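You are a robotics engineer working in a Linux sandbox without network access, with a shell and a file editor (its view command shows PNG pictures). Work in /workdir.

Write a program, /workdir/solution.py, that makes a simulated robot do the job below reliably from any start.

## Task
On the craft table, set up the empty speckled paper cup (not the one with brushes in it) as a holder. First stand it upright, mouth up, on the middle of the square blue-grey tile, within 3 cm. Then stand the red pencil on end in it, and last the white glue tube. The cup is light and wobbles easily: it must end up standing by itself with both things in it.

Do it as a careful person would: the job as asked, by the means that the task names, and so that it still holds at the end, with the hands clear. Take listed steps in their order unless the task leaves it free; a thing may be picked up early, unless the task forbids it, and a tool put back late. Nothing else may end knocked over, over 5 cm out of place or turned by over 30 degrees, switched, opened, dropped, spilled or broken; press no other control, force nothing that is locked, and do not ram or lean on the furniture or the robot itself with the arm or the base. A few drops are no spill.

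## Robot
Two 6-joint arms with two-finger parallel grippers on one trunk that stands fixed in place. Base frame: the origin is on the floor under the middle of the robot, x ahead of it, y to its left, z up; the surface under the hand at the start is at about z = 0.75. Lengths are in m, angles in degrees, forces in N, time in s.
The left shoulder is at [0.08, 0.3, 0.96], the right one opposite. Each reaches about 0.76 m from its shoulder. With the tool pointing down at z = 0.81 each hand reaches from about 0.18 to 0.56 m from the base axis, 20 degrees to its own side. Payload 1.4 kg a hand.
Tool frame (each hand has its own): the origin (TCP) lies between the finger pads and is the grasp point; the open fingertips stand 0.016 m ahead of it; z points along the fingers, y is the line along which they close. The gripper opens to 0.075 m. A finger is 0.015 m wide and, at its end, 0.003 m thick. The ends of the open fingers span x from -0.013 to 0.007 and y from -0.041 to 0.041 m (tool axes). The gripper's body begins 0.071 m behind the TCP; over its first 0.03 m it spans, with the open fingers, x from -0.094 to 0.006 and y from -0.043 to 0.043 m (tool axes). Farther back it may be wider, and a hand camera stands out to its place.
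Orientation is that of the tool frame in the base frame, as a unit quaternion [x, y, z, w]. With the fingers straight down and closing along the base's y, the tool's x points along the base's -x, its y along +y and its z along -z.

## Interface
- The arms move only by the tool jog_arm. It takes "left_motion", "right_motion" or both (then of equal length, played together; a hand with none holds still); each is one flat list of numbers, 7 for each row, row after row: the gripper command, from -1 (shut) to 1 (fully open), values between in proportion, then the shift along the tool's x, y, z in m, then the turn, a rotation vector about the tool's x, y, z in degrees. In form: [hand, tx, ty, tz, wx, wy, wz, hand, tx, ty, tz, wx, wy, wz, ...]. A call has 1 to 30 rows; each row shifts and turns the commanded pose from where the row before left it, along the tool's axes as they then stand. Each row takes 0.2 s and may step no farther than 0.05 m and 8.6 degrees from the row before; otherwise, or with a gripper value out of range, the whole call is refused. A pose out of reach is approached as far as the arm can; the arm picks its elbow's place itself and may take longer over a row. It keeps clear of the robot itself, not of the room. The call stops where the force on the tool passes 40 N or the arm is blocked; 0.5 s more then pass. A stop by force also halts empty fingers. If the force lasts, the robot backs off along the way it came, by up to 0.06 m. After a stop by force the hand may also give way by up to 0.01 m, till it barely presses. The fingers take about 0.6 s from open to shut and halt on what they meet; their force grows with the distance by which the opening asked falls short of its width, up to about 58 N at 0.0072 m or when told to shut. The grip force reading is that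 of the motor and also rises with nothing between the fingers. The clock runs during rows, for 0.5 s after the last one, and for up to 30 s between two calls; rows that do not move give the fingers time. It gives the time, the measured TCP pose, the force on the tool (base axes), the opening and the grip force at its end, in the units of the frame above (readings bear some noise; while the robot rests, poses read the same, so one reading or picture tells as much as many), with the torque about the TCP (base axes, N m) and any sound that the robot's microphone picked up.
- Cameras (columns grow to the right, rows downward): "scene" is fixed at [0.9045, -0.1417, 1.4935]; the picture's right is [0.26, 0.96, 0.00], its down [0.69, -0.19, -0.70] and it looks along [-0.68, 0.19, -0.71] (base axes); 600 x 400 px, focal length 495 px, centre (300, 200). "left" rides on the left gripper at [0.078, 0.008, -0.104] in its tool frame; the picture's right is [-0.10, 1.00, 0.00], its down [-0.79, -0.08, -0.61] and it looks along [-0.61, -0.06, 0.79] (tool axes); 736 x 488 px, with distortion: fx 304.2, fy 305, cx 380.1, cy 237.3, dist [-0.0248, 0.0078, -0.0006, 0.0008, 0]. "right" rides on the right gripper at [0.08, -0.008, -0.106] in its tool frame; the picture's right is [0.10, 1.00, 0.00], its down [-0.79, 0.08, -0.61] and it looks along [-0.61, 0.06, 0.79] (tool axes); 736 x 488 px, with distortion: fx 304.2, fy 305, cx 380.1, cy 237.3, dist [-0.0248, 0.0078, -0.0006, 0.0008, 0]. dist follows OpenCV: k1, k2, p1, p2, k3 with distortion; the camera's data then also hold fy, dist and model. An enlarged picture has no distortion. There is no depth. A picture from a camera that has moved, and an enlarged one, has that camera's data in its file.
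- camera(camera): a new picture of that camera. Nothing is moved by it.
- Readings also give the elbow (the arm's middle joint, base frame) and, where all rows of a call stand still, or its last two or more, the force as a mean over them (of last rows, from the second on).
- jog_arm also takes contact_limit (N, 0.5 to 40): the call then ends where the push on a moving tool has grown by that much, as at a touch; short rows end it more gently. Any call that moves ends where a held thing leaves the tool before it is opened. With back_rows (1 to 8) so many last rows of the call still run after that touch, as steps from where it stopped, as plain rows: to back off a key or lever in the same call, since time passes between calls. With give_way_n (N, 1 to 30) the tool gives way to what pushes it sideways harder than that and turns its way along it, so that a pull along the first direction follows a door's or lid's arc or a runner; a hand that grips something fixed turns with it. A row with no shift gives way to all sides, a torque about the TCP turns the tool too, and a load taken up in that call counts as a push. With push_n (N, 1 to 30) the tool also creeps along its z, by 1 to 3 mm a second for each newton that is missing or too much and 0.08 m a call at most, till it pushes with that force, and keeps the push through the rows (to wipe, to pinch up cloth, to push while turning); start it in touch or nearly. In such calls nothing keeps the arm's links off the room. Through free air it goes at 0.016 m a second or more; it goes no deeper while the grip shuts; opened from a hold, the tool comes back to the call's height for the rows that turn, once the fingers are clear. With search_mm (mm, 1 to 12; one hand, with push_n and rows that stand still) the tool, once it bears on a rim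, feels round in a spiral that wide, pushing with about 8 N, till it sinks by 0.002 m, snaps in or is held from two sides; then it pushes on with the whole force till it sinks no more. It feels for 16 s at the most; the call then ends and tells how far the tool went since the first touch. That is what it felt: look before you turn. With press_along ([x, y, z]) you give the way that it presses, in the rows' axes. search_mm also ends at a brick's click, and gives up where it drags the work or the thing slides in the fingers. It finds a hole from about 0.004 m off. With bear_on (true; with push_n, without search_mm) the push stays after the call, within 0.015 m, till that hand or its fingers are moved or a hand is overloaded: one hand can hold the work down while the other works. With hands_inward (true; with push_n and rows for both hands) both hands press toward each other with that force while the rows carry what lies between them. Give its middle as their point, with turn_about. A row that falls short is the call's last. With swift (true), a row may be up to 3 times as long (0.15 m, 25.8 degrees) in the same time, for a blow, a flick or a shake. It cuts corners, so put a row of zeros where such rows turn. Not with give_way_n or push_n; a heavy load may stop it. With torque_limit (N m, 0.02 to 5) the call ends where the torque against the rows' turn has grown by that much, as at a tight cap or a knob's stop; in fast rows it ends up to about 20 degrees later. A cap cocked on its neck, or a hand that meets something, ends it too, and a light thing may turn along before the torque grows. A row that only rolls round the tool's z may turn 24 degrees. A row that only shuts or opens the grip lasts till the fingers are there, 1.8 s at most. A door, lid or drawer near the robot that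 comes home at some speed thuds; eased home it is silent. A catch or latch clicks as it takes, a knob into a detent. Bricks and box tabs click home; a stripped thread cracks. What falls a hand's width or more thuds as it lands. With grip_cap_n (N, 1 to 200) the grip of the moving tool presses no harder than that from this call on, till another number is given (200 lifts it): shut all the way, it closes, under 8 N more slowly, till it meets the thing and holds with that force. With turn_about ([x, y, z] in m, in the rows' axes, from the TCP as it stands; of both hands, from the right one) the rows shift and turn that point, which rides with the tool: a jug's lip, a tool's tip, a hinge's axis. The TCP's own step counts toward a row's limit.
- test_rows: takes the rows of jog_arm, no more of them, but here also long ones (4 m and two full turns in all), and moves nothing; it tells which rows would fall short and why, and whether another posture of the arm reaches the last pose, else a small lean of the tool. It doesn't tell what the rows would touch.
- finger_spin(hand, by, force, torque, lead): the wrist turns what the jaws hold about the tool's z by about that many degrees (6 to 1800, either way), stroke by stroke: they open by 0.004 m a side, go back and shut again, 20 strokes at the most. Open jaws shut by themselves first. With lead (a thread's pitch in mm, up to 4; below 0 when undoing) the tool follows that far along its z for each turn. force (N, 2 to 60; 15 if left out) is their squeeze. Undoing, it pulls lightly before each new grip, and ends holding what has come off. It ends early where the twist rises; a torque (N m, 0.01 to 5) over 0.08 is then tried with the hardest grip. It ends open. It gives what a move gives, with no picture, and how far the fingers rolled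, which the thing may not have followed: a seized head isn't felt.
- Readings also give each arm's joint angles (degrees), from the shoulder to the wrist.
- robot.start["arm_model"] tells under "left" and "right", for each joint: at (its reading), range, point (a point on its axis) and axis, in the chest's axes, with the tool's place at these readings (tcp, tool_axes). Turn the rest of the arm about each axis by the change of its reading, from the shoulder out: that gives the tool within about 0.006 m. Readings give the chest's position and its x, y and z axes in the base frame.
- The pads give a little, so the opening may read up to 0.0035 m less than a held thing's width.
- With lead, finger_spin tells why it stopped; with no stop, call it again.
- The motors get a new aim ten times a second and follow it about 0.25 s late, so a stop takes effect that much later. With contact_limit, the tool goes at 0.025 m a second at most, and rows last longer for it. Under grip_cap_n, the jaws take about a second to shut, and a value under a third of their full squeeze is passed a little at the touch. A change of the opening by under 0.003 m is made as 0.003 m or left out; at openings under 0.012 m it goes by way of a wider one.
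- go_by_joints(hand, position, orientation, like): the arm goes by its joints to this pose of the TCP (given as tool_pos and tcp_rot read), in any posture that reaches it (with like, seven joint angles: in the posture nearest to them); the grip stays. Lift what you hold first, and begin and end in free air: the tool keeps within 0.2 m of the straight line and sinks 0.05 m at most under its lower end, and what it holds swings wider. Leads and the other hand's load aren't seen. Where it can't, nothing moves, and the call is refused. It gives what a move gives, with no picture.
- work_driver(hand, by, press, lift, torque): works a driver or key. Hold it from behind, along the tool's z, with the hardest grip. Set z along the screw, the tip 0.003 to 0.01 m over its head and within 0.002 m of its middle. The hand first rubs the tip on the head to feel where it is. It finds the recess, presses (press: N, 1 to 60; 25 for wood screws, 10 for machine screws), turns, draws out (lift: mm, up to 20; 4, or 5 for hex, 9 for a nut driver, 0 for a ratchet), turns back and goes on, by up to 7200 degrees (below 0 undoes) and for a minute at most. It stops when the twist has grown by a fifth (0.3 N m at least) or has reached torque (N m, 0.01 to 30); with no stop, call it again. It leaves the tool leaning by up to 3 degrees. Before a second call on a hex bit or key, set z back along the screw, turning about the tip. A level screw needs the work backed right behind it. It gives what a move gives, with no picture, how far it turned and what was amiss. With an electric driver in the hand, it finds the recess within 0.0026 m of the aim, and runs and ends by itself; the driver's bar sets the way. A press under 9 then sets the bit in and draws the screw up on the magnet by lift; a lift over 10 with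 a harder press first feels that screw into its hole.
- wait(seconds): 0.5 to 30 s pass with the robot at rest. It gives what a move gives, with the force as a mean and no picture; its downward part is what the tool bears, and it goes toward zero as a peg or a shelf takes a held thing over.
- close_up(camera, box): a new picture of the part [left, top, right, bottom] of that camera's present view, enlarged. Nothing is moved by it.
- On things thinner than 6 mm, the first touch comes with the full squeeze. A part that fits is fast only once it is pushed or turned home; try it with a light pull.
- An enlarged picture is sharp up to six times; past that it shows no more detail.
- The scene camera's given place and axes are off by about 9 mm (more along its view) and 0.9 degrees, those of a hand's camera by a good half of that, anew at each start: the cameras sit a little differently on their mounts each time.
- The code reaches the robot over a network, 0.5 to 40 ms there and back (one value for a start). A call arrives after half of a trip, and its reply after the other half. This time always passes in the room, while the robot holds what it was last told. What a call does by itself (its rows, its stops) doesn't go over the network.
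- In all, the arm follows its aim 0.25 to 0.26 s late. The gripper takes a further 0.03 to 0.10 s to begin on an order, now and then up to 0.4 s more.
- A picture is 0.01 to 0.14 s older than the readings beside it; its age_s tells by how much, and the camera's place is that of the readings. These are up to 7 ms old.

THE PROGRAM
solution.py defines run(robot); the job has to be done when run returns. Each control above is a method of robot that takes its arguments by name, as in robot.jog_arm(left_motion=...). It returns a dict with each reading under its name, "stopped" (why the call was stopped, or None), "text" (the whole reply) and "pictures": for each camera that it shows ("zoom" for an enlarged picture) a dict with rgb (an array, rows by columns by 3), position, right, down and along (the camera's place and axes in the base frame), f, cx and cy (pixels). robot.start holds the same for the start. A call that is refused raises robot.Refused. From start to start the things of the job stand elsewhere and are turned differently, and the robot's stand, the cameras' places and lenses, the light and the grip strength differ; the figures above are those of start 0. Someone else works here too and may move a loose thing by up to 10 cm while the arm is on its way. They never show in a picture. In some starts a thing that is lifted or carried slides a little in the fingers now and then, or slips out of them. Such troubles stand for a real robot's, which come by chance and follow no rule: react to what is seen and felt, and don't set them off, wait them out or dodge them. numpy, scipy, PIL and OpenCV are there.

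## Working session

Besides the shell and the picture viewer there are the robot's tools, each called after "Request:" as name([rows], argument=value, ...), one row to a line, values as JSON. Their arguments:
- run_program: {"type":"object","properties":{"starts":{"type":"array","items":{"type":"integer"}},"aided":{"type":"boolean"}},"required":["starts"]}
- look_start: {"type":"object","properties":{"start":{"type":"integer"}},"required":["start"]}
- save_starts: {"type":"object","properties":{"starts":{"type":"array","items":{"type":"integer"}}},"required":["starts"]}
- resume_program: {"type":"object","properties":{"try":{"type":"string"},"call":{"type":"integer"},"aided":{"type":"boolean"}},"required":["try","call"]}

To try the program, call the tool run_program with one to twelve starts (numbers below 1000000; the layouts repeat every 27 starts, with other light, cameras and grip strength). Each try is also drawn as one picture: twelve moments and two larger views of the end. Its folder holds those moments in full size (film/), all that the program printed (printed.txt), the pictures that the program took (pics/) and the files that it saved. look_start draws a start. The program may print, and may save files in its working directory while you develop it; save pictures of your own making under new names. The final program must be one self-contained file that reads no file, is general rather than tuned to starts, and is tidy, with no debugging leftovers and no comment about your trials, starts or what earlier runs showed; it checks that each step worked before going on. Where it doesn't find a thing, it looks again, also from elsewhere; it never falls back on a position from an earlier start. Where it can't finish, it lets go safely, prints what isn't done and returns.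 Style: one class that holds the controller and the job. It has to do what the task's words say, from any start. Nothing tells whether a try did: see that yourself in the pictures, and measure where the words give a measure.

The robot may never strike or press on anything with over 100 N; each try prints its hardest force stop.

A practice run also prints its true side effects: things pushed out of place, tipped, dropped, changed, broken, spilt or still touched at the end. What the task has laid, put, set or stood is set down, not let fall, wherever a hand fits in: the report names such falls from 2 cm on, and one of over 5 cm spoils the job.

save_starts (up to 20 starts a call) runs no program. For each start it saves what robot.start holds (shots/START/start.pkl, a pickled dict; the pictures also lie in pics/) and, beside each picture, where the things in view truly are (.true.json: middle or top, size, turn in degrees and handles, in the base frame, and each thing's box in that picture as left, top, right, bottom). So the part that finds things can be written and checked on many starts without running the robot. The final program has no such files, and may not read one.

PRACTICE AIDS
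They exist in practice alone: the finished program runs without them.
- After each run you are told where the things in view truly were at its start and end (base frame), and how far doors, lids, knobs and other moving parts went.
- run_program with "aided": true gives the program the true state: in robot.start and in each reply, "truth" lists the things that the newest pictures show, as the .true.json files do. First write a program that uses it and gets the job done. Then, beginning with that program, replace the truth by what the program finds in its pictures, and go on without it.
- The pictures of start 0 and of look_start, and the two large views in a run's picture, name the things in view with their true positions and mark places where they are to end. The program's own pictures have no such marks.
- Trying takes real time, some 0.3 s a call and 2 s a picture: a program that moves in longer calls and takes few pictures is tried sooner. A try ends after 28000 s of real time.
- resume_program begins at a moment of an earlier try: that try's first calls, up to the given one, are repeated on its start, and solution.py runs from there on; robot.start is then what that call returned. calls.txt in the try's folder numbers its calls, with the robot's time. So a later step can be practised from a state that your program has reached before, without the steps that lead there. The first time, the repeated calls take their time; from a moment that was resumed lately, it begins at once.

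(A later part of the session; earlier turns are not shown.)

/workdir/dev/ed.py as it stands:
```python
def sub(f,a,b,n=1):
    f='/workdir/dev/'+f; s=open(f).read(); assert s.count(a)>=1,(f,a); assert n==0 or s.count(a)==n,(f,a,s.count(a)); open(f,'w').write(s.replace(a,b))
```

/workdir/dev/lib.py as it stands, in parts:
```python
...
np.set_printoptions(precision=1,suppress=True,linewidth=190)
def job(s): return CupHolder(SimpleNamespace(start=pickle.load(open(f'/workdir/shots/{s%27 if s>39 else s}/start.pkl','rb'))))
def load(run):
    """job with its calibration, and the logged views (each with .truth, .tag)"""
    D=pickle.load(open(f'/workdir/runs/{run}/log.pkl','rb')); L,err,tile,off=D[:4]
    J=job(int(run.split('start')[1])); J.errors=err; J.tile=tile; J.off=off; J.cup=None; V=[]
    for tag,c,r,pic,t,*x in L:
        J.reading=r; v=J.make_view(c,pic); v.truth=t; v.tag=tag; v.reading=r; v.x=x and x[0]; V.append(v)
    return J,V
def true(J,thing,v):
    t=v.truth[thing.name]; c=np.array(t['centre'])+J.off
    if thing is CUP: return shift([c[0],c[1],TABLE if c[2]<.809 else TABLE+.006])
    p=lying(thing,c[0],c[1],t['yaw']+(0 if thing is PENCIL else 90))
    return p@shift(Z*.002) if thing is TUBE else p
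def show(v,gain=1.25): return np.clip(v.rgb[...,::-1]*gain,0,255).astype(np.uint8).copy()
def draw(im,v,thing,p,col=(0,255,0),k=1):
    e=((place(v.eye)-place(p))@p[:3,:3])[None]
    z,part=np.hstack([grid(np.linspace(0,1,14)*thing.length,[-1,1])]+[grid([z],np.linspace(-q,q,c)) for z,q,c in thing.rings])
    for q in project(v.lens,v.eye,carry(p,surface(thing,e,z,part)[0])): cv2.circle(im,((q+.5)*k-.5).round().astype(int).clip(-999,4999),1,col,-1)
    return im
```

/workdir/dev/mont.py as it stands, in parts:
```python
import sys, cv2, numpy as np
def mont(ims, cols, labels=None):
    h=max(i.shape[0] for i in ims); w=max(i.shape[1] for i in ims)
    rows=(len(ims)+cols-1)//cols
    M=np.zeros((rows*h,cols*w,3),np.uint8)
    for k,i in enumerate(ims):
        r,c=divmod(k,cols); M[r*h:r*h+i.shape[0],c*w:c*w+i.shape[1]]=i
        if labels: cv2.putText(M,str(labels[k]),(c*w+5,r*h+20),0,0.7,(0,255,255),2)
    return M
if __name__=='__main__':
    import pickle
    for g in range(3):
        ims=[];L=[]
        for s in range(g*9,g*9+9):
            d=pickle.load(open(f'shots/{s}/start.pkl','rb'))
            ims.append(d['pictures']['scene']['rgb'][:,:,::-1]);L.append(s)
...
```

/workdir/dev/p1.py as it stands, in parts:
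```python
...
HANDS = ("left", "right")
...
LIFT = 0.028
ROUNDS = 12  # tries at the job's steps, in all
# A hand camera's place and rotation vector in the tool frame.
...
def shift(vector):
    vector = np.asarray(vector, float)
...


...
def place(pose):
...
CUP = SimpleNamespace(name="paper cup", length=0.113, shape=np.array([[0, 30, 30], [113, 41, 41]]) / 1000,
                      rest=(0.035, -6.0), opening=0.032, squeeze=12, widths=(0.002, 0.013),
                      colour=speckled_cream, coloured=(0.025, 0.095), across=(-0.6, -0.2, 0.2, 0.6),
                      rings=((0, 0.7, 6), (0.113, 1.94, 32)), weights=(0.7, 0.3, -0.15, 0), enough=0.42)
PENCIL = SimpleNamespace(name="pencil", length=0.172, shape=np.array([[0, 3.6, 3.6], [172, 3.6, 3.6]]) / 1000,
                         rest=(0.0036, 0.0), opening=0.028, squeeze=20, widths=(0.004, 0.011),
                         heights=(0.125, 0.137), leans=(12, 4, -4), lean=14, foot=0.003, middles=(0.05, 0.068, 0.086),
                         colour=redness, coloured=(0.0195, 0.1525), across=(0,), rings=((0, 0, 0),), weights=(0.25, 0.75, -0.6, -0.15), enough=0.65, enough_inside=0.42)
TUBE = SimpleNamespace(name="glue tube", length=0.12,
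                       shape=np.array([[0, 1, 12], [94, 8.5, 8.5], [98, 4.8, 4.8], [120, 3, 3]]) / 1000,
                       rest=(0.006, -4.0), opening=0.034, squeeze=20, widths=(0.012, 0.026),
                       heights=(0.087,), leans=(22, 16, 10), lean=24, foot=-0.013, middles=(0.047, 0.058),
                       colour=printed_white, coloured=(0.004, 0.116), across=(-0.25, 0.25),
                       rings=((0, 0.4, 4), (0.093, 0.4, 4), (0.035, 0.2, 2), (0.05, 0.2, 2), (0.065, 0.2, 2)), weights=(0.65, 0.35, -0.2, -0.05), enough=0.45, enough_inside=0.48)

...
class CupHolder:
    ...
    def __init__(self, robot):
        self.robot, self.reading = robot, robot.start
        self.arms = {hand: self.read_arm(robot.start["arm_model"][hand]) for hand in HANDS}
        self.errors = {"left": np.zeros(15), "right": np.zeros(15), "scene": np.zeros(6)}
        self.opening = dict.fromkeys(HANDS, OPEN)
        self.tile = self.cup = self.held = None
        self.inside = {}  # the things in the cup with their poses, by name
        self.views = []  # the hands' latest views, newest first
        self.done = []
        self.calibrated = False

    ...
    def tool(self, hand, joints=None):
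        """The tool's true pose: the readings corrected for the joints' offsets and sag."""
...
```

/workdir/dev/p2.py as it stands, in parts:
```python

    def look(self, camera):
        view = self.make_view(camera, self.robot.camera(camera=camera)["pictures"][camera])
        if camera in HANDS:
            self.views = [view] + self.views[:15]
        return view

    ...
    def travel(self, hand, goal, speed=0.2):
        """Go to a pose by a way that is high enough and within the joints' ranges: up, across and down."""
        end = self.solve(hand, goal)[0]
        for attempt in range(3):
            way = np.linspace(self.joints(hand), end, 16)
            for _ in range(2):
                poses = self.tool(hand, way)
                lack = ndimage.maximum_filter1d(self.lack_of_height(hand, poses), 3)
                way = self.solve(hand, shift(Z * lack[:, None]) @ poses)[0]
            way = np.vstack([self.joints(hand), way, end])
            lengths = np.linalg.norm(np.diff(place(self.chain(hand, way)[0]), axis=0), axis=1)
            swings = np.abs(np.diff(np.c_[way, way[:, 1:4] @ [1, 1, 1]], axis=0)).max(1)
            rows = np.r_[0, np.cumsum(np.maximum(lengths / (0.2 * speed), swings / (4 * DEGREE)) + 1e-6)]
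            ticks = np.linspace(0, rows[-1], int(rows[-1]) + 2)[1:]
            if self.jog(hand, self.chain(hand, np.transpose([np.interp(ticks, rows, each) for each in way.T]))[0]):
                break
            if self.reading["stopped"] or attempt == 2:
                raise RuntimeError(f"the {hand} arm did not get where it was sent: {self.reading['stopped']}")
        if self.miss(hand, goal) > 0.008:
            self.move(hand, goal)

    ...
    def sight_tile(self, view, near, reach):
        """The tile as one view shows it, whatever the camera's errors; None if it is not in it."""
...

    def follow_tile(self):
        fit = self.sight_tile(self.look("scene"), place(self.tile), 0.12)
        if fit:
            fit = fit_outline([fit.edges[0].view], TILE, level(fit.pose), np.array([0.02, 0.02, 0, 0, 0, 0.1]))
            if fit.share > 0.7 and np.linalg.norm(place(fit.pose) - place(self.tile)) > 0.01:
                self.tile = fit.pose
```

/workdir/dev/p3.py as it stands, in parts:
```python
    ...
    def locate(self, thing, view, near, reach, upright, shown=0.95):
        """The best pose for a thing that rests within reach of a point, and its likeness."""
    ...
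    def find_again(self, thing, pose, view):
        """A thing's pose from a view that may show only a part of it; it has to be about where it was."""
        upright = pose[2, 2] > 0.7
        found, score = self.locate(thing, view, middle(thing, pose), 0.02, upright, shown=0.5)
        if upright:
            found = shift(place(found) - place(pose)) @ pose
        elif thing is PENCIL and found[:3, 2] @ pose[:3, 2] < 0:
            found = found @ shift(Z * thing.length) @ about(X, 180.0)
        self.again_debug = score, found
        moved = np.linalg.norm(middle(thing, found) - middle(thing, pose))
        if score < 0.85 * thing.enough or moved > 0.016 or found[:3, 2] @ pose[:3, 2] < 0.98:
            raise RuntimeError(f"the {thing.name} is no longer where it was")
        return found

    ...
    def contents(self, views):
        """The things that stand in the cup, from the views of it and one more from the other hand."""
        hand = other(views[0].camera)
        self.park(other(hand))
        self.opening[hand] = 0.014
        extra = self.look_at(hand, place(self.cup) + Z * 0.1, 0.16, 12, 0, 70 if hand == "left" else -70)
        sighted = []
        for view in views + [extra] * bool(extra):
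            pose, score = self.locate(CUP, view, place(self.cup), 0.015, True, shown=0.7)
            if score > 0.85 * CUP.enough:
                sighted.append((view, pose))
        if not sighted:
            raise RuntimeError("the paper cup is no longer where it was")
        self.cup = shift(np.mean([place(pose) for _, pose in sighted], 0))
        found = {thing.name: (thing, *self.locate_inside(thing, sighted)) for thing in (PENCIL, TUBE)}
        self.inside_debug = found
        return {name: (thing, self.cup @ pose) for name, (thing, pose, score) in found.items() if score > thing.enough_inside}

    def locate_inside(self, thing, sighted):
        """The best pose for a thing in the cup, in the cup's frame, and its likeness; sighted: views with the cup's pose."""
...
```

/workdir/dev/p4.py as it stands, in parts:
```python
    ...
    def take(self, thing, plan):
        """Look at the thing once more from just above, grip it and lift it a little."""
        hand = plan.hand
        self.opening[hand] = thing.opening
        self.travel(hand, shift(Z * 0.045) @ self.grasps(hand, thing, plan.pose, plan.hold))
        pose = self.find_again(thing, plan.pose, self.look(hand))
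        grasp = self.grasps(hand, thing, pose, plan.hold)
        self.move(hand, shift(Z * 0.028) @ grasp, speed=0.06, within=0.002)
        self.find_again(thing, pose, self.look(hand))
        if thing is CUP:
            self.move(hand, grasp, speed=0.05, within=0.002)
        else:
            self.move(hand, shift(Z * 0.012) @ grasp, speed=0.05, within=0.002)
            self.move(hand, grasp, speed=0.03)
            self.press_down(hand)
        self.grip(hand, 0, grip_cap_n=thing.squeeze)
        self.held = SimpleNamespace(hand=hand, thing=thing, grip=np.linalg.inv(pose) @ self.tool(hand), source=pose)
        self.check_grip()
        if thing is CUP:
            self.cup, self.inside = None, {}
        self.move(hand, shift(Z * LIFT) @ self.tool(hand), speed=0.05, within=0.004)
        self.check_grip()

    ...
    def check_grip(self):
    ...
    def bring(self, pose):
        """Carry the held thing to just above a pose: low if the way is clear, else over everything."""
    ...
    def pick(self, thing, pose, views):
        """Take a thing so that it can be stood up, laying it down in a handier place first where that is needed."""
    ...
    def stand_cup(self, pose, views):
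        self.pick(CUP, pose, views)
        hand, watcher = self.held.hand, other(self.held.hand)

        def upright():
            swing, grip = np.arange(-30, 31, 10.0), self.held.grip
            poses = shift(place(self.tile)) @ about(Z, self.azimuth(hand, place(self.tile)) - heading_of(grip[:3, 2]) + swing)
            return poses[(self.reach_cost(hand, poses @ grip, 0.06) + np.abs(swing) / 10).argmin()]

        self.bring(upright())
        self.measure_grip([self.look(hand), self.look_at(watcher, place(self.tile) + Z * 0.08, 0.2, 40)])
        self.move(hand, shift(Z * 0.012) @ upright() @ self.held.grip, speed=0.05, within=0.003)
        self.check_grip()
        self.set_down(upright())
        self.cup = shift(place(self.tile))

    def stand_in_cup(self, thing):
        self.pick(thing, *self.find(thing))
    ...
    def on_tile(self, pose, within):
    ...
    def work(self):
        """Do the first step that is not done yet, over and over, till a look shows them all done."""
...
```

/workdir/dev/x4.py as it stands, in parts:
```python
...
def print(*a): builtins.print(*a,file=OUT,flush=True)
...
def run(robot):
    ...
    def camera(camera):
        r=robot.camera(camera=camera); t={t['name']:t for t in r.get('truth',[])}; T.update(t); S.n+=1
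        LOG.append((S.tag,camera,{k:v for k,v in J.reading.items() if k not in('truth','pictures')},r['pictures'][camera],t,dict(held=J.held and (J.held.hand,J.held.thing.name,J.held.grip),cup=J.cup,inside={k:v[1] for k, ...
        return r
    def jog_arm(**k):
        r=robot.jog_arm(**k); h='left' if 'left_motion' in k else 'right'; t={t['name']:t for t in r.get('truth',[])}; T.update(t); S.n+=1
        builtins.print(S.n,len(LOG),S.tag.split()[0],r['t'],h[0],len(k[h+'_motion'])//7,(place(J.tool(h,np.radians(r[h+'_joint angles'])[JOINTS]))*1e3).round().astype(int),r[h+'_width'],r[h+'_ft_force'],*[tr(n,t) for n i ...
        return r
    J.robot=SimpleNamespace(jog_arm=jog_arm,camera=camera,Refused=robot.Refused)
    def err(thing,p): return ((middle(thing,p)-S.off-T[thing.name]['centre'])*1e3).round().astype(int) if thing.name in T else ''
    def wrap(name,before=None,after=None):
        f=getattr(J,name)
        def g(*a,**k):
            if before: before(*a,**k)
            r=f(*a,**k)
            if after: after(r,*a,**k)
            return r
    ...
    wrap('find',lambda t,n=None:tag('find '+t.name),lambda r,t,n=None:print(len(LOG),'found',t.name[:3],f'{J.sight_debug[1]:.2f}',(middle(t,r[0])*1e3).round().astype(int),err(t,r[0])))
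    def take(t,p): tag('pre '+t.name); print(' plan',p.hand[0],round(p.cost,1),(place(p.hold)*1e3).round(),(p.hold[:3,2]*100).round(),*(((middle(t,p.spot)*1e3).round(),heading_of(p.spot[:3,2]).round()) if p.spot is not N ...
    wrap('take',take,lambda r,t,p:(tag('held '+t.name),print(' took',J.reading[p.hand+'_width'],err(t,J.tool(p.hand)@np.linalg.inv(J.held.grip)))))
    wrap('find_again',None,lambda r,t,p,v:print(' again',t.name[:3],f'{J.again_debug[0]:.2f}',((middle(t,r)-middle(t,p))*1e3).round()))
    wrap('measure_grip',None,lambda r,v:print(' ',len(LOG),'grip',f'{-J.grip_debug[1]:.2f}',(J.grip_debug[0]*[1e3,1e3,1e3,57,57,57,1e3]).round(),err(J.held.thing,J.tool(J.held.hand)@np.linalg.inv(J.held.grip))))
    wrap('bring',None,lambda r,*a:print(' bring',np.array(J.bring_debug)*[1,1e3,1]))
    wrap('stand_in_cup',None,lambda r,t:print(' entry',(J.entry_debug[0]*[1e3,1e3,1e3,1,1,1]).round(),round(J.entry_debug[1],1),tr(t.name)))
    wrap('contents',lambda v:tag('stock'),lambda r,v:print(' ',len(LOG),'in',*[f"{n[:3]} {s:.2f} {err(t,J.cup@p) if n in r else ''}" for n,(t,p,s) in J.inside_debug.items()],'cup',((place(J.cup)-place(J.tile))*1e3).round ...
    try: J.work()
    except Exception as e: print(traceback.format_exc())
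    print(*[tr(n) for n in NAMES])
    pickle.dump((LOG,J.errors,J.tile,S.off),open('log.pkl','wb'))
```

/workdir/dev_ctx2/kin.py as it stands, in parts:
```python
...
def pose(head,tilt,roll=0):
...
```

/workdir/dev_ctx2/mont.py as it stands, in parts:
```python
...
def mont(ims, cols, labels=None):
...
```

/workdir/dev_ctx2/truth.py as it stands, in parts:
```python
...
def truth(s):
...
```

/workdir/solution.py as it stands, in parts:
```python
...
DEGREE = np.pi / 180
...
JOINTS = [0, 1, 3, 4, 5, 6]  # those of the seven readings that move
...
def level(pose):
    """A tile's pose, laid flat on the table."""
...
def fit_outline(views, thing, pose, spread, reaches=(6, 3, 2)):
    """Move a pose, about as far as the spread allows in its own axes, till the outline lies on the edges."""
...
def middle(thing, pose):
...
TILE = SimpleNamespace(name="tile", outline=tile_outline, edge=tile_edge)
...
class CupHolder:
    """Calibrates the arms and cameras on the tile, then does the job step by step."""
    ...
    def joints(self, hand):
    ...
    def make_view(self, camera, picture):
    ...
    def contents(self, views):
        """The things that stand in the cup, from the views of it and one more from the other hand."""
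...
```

```bash
cd /workdir/dev; cat > t24.py <<'E'
from lib import *
for run in ('014_start9','014_start5','014_start0','014_start16'):
    J,V=load(run); L=pickle.load(open(f'/workdir/runs/{run}/log.pkl','rb'))[0]; out=[]
    for i,v in enumerate(V):
        if v.camera=='scene': continue
        r=v.reading; T=shift(r[v.camera+'_tool_pos']); T[:3,:3]=Rotation.from_quat(r[v.camera+'_tcp_rot']).as_matrix()
        out.append((i,v.camera,np.linalg.inv(T)@v.given,L[i][3].get('age_s')))
    for h in HANDS:
        med=np.median([place(o[2]) for o in out if o[1]==h],0)
        print(run,h,[(o[0],round(1e3*np.linalg.norm(place(o[2])-med),1)) for o in out if o[1]==h and np.linalg.norm(place(o[2])-med)>.001])
print(L[5][3].keys())
E
python t24.py | sed 's/np.float64//g'; awk '$2==37' ../runs/014_start9/trace.txt | cut -c1-80; grep -n -m3 camera ../runs/014_start9/calls.txt | cut -c1-300
```

```text
014_start9 left []
014_start9 right [(2, (1.8)), (3, (1.7)), (22, (1.3)), (30, (1.2)), (41, (1.3)), (48, (1.3)), (55, (1.4)), (62, (1.5)), (76, (2.0)), (77, (1.1)), (78, (1.2)), (80, (2.2)), (86, (1.2)), (91, (1.6))]
014_start5 left [(7, (1.0)), (35, (1.1))]
014_start5 right [(2, (1.8)), (3, (1.4)), (19, (1.2)), (26, (1.5)), (37, (1.5)), (39, (1.0)), (40, (1.6)), (41, (1.2)), (44, (1.8)), (46, (1.0)), (55, (1.3))]
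014_start0 left []
014_start0 right [(2, (1.7)), (3, (1.4)), (34, (1.0)), (38, (1.4)), (40, (1.0)), (42, (1.5)), (51, (1.1))]
014_start16 left [(6, (1.1))]
014_start16 right [(2, (1.5)), (3, (1.7)), (37, (1.6)), (48, (1.4)), (51, (1.4)), (55, (1.5)), (64, (1.4))]
dict_keys(['position', 'right', 'down', 'along', 'f', 'cx', 'cy', 'fy', 'dist', 'model', 'age_s', 'rgb'])
121 37 pre 280.4 l 30 [578 110 914] 0.0279 [-2.0, 2.2, -1.2] pap [378  42 812] y
122 37 pre 282.3 l 7 [527 134 804] 0.0279 [13.7, -7.4, -1.9] pap [378  42 812] y
1:1 0.1 s camera
3:3 3.8 s camera
5:5 9.1 s camera
```

```bash
cd /workdir/dev; cat > t25.py <<'E'
from lib import *
ims=[];lab=[]
for run,I in (('014_start5',(22,29,30)),('014_start9',(37,65,66))):
    J,V=load(run); L=pickle.load(open(f'/workdir/runs/{run}/log.pkl','rb'))[0]
    for i in I:
        v=V[i]; tp=true(J,PENCIL,v); print(run,i,place(J.tool('left',v.joints))*1e3,v.reading['left_tool_pos'],L[i][3]['age_s'],v.reading['t'],v.truth['pencil']['centre'],v.reading['left_ft_force'])
        ims.append(cv2.resize(draw(show(v),v,PENCIL,tp)[:400,110:630],None,fx=.72,fy=.72,interpolation=cv2.INTER_AREA)); lab.append(f'{run} {i}')
cv2.imwrite('m0.png',mont(ims,3,lab))
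E
python t25.py; awk '$2==22||$2==29' ../runs/014_start5/trace.txt | cut -c1-80;awk '$2==65||$2==66' ../runs/014_start9/trace.txt | cut -c1-80
```

```text
014_start5 22 [561.1 211.1 815.8] [0.5635, 0.2104, 0.8141] 0.106 165.3 [0.555, 0.244, 0.754] [-13.5, 4.8, 0.4]
014_start5 29 [552.8 211.4 804.7] [0.555, 0.2112, 0.8029] 0.113 220.9 [0.555, 0.244, 0.754] [12.3, -3.6, -1.5]
014_start5 30 [560.9 212.1 796. ] [0.5633, 0.2116, 0.7944] 0.13 223.1 [0.555, 0.244, 0.754] [-2.0, -0.4, 1.5]
014_start9 37 [526.8 134.2 804. ] [0.5276, 0.1243, 0.8069] 0.032 282.3 [0.537, 0.175, 0.754] [13.7, -7.4, -1.9]
014_start9 65 [530.7 132.9 808. ] [0.5316, 0.1231, 0.8113] 0.045 506.6 [0.537, 0.175, 0.754] [10.9, -6.5, -1.0]
014_start9 66 [518.4 141.4 792.9] [0.5194, 0.1314, 0.7963] 0.052 508.9 [0.537, 0.175, 0.754] [2.1, -0.9, -1.0]
64 22 pre 163.6 l 30 [586 204 907] 0.0282 [-5.7, 1.8, 1.0] pap [364 -16 812] y-1
65 22 pre 165.3 l 6 [561 211 816] 0.0282 [-13.5, 4.8, 0.4] pap [364 -16 812] y-1
81 29 pre 215.9 l 30 [573 221 904] 0.0282 [2.3, 0.3, -0.3] pap [364 -16 812] y-1
82 29 pre 217.7 l 6 [555 209 832] 0.0282 [-4.0, -0.1, 0.5] pap [364 -16 812] y-1
83 29 pre 219.8 l 8 [548 212 799] 0.0282 [6.6, -2.1, 0.5] pap [364 -16 812] y-11
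84 29 pre 220.9 l 2 [553 211 805] 0.0282 [12.3, -3.6, -1.5] pap [364 -16 812] y-
192 65 pre 504.7 l 30 [575 112 903] 0.0276 [-0.6, 1.9, -1.0] pap [378  42 812] y
193 65 pre 506.6 l 7 [531 133 808] 0.0276 [10.9, -6.5, -1.0] pap [378  42 812] y
195 66 pre 508.2 l 4 [515 141 791] 0.0276 [6.5, -3.8, -1.5] pap [378  42 812] y-
196 66 pre 508.9 l 1 [518 141 793] 0.0276 [2.1, -0.9, -1.0] pap [378  42 812] y-
```

View /workdir/dev/m0.png

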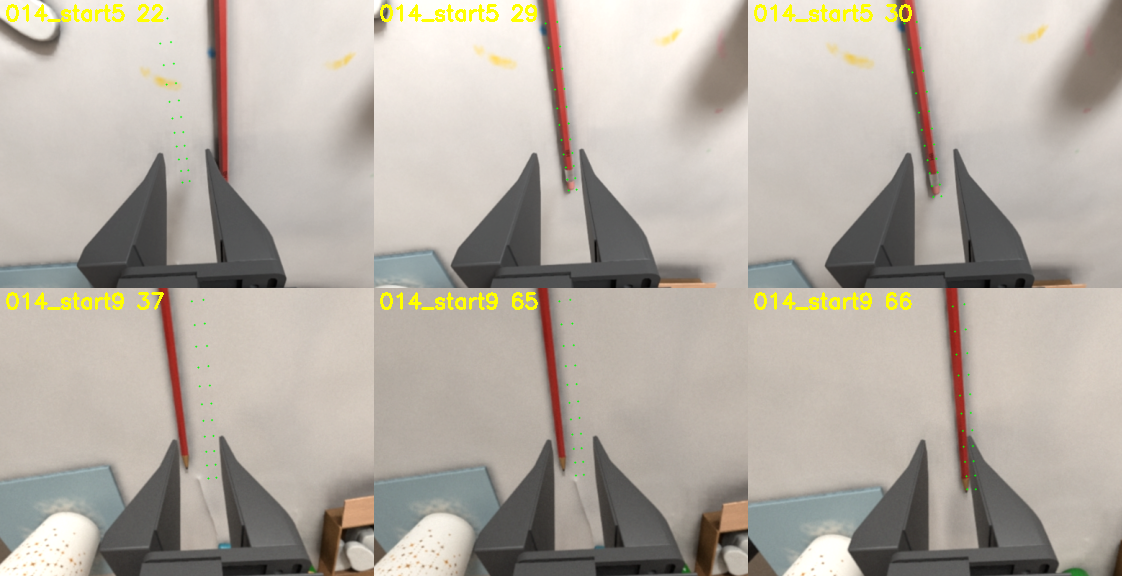

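```bash
cd /workdir/dev; python - <<'E'
from ed import sub
sub('p2.py','''    def look(self, camera):
        view = self.make_view(camera, self.robot.camera(camera=camera)["pictures"][camera])
''','''    def settle(self, hand):
        """Wait till the arm has stopped swinging."""
        for _ in range(5):
            before = self.joints(hand)
            self.reading = self.robot.wait(seconds=0.5)
            if np.abs(self.joints(hand) - before).max() < 0.15 * DEGREE:
                break

    def look(self, camera):
        if camera in HANDS:
            self.settle(camera)
        view = self.make_view(camera, self.robot.camera(camera=camera)["pictures"][camera])
''')
sub('p2.py','''            ticks = np.linspace(0, rows[-1], int(rows[-1]) + 2)[1:]
''','''            count = int(rows[-1]) + 4
            pace = np.minimum(np.minimum(np.arange(1, count + 1) / 2, np.arange(count, 0, -1) / 4), 1)
            ticks = np.cumsum(pace) * rows[-1] / pace.sum()
''')
sub('x4.py','''    J.robot=SimpleNamespace(jog_arm=jog_arm,''','''    def wait(seconds):
        r=robot.wait(seconds=seconds); S.n+=1
        builtins.print(S.n,len(LOG),'wait',r['t'],*[np.subtract(r[h+'_joint angles'],J.reading[h+'_joint angles'])[JOINTS] for h in HANDS],r['left_ft_force'],file=TR,flush=True)
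        return r
    J.robot=SimpleNamespace(wait=wait,jog_arm=jog_arm,''')
E
sed -n '/def find_again/,/def measure_grip/p' p3.py >/dev/null
cat > x5.py <<'E'

def run(robot):
    import builtins,pickle
    np.set_printoptions(precision=1,suppress=True,linewidth=190)
    J=CupHolder.__new__(CupHolder)
    s=pickle.load(open('/workdir/shots/9/start.pkl','rb')); J=CupHolder(SimpleNamespace(start=s)); J.robot=robot; J.reading=robot.start
    L,J.errors,J.tile,off=pickle.load(open('/workdir/runs/014_start9/log.pkl','rb'))
    for k in range(5):
        r=robot.camera(camera='left'); v=J.make_view('left',r['pictures']['left'])
        p,sc=J.locate(PENCIL,v,np.array([.537,.175,.754]),.03,False,.5)
        print(J.reading['t'],np.degrees(J.joints('left')),place(J.tool('left'))*1e3,J.reading['left_ft_force'],middle(PENCIL,p)*1e3,sorted(r)[:30] if k==0 else '')
        J.reading=robot.wait(seconds=.5)
E
cd ..; cat dev/p[0-9].py dev/x5.py > solution.py; sed -n 120,124p runs/014_start9/calls.txt | cut -c1-100
```

```text
120 272.7 s camera
121 280.4 s jog_arm
122 282.3 s jog_arm
123 282.3 s camera
124 289.2 s jog_arm
```

Request:
resume_program(try="014_start9", call=122)

```text
start 9: the program ran to its end; ended at 289 s after 10 calls; force stops 0; side effects: none; picture: runs/015_start9/film.png
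truly, at the start (base frame, m): paper cup middle [0.602, 0.018, 0.806], turned -90.0 degrees; work tile top [0.37, 0.042, 0.756], turned 175.0 degrees; pencil middle [0.57, 0.206, 0.754], turned -161.0 degrees; glue tube middle [0.441, -0.147, 0.756], turned -86.0 degrees; unpainted heart middle [0.434, 0.3, 0.754], turned -80.0 degrees; mobile phone middle [0.377, -0.349, 0.755], turned -83.0 degrees; unpainted bear middle [0.371, 0.26, 0.754], turned -75.0 degrees; clay cat charm middle [0.46, -0.29, 0.757], turned -90.0 degrees; unpainted bear middle [0.351, 0.33, 0.754], turned -110.0 degrees; yellow swivel ring middle [0.455, -0.267, 0.752], turned to -0.0 degrees (shut -100.0, open 100.0); phone side button middle [0.412, -0.384, 0.755], slid to -0.0 (shut 0.0, open 0.001); unpainted heart middle [0.449, 0.366, 0.754], turned -125.0 degrees; bear key charm middle [0.446, -0.217, 0.754], turned -90.0 degrees; acrylic clay roller middle [0.41, 0.443, 0.762], turned -87.0 degrees; clay star bead middle [0.462, -0.166, 0.754], turned -91.0 degrees; case snap tab middle [0.57, -0.202, 0.817], turned to -0.0 degrees (shut 0.0, open 25.0)
truly, at the end (base frame, m): paper cup middle [0.378, 0.042, 0.812], turned -115.0 degrees; work tile top [0.37, 0.042, 0.756], turned 175.0 degrees; pencil middle [0.537, 0.175, 0.754], turned -99.0 degrees; glue tube middle [0.441, -0.147, 0.756], turned -86.0 degrees; mobile phone middle [0.377, -0.349, 0.755], turned -83.0 degrees; glazed work tile middle [0.37, 0.042, 0.753], turned 175.0 degrees; unpainted heart middle [0.434, 0.3, 0.754], turned -80.0 degrees; clay cat charm middle [0.46, -0.29, 0.757], turned -90.0 degrees; yellow swivel ring middle [0.455, -0.267, 0.752], turned to -0.0 degrees (shut -100.0, open 100.0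); paint bottle middle [0.612, -0.054, 0.796], turned -43.0 degrees; unpainted bear middle [0.371, 0.26, 0.754], turned -75.0 degrees; bottle cap middle [0.612, -0.054, 0.841], turned -43.0 degrees; jewellery pliers middle [0.571, -0.076, 0.754], turned -90.0 degrees; bear key charm middle [0.446, -0.217, 0.754], turned -90.0 degrees; crumpled tissue middle [0.543, -0.089, 0.757]; box flap middle [0.72, 0.007, 0.777], turned to -0.0 degrees (shut 178.0, open 0.0)
truly, parts that move: yellow swivel ring turns from -100 (shut) to 100 (open) degrees: -0 at the start, -0 to -0 on the way, -0 at the end; phone side button slides from 0 (shut) to 1 (open) mm: -0 at the start, -0 to -0 on the way, -0 at the end; case snap tab turns from 0 (shut) to 25 (open) degrees: -0 at the start, -0 to -0 on the way, -0 at the end; blue clasp gate turns from 0 (shut) to 28 (open) degrees: -0 at the start, -0 to -0 on the way, -0 at the end; blue swivel ring turns from 0 (shut) to 360 (open) degrees: -0 at the start, -0 to -0 on the way, -0 at the end; case lid turns from 0 (shut) to 136 (open) degrees: 136.2 at the start, 136.2 to 136.2 on the way, 136.2 at the end; box flap turns from 178 (shut) to 0 (open) degrees: -0 at the start, -0 to -0 on the way, -0 at the end; pliers handle turns from 0 (shut) to 34 (open) degrees: -0 at the start, -0 to -0 on the way, -0 at the end
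282.3 [ 28.8  68.1  40.7  73.1 100.6 -70.8] [526.8 134.2 804. ] [13.0, -7.5, -1.9] [521.3 192.4 753.6] ['pictures', 'stopped', 'taken', 'text']
283.7 [ 28.8  67.2  41.1  72.8 100.6 -70.8] [528.4 133.3 809.6] [9.4, -4.8, 0.2] [536.3 171.2 753.6] 
285.0 [ 28.8  67.2  41.1  72.8 100.6 -70.8] [528.4 133.3 809.6] [9.7, -5.2, -0.8] [536.5 171.3 753.6] 
286.3 [ 28.8  67.1  41.1  72.8 100.6 -70.8] [528.6 133.2 810.4] [8.5, -4.9, -0.3] [536.7 170.6 753.6] 
287.6 [ 28.8  67.1  41.1  72.8 100.6 -70.8] [528.6 133.2 810.4] [8.4, -5.3, 0.0] [536.7 170.6 753.6]
```

```bash
cd /workdir/dev; python - <<'E'
from ed import sub
sub('p1.py','''        self.views = []''','''        self.handled = set()  # the names of the things that have been gripped
        self.views = []''')
sub('p4.py','''        self.check_grip()
        if thing is CUP:
            self.cup, self.inside = None, {}''','''        self.check_grip()
        self.handled.add(thing.name)
        if thing is CUP:
            self.cup, self.inside = None, {}''')
sub('p3.py','''        found = {thing.name: (thing, *self.locate_inside(thing, sighted)) for thing in (PENCIL, TUBE)}
        self.inside_debug = found
        return {name: (thing, self.cup @ pose) for name, (thing, pose, score) in found.items() if score > thing.enough_inside}
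''','''        found = {thing.name: (thing, *self.locate_inside(thing, sighted)) for thing in (PENCIL, TUBE)}
        self.inside_debug = found
        return {name: (thing, self.cup @ pose) for name, (thing, pose, score) in found.items()
                if name in self.handled and score > (0.42 if name in self.inside else 0.5)}
''')
sub('p1.py',', enough_inside=0.42','')
sub('p1.py',', enough_inside=0.48','')
sub('p3.py','if score < 0.85 * thing.enough or moved','if score < 0.75 * thing.enough or moved')
sub('p1.py','ROUNDS = 12','ROUNDS = 14')
E
cd ..; cat dev/p[0-9].py dev/x4.py > solution.py; python -c "import ast;ast.parse(open('solution.py').read())"; sed -n '/def take_stock/,/def on_tile/p' dev/p4.py
```

```text
    def take_stock(self):
        """See how far the job is done. Gives the cup's pose and the views of it."""
        for hand in sorted(HANDS, key=lambda hand: -self.tool(hand)[2, 3]):
            self.park(hand)
        self.follow_tile()
        self.done = []
        pose, views = self.find(CUP, None if self.cup is None else middle(CUP, self.cup))
        known, self.cup, self.inside = self.inside, pose, {}
        if pose[2, 2] < 0.7:
            return pose, views
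        if known or self.on_tile(pose, 0.03):
            self.inside = known
            self.inside = self.contents(views)
        if self.on_tile(self.cup, 0.022 if self.inside else 0.014):
            self.done = [CUP.name, *self.inside]
        return pose, views

    def on_tile(self, pose, within):
```

```bash
cd /workdir/dev; python - <<'E'
from ed import sub
sub('p4.py','''        known, self.cup, self.inside = self.inside, pose, {}
        if pose[2, 2] < 0.7:
            return pose, views
        if known or self.on_tile(pose, 0.03):
            self.inside = known
            self.inside = self.contents(views)
''','''        self.cup = pose
        if pose[2, 2] < 0.7:
            self.inside = {}
            return pose, views
        if PENCIL.name in self.handled or self.on_tile(pose, 0.03):
            self.inside = self.contents(views)
''')
sub('p4.py','''        self.pick(CUP, pose, views)
''','''        inside = self.inside
        self.pick(CUP, pose, views)
''')
sub('p4.py','''        self.bring(upright())
''','''        self.follow_tile()
        self.bring(upright())
        if self.follow_tile():
            self.bring(upright())
''')
sub('p4.py','''        self.cup = shift(place(self.tile))
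''','''        self.cup = shift(place(self.tile))
        self.inside = {name: (thing, self.cup @ np.linalg.inv(pose) @ was) for name, (thing, was) in inside.items()}
''')
sub('p2.py','''    def follow_tile(self):
        fit = self.sight_tile(self.look("scene"), place(self.tile), 0.12)
        if fit:
            fit = fit_outline([fit.edges[0].view], TILE, level(fit.pose), np.array([0.02, 0.02, 0, 0, 0, 0.1]))
            if fit.share > 0.7 and np.linalg.norm(place(fit.pose) - place(self.tile)) > 0.01:
                self.tile = fit.pose
''','''    def follow_tile(self):
        """Look whether the tile has been moved, and take its new pose if so."""
        view = self.look("scene")
        fit = self.sight_tile(view, place(self.tile), 0.12)
        fit = fit and fit_outline([view], TILE, level(fit.pose), np.array([0.02, 0.02, 0, 0, 0, 0.1]))
        moved = bool(fit) and fit.share > 0.7 and np.linalg.norm(place(fit.pose) - place(self.tile)) > 0.01
        if moved:
            self.tile = fit.pose
        return moved
''')
sub('x4.py',"    try: J.work()","    wrap('follow_tile',None,lambda r:r and print(' TILE MOVED',place(J.tile)*1e3))\n    try: J.work()")
E
cd ..; cat dev/p[0-9].py dev/x4.py > solution.py; python -c "import ast;ast.parse(open('solution.py').read())"; sed -i "s#shots/{s%27 if s>39 else s}/start.pkl','rb'))))#shots/{s%27 if s>39 else s}/start.pkl','rb'))))#" dev/lib.py; python - <<'E'
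import sys; sys.path.insert(0,'/workdir/dev')
from ed import sub
sub('x4.py',"pickle.dump((LOG,J.errors,J.tile,S.off),","pickle.dump((LOG,J.errors,J.tile,S.off,J.arms),")
sub('lib.py',"J.errors=err;","J.errors=err; J.arms=D[4] if len(D)>4 else J.arms;")
E
cat dev/p[0-9].py dev/x4.py > solution.py
```

```text
(no output)
```

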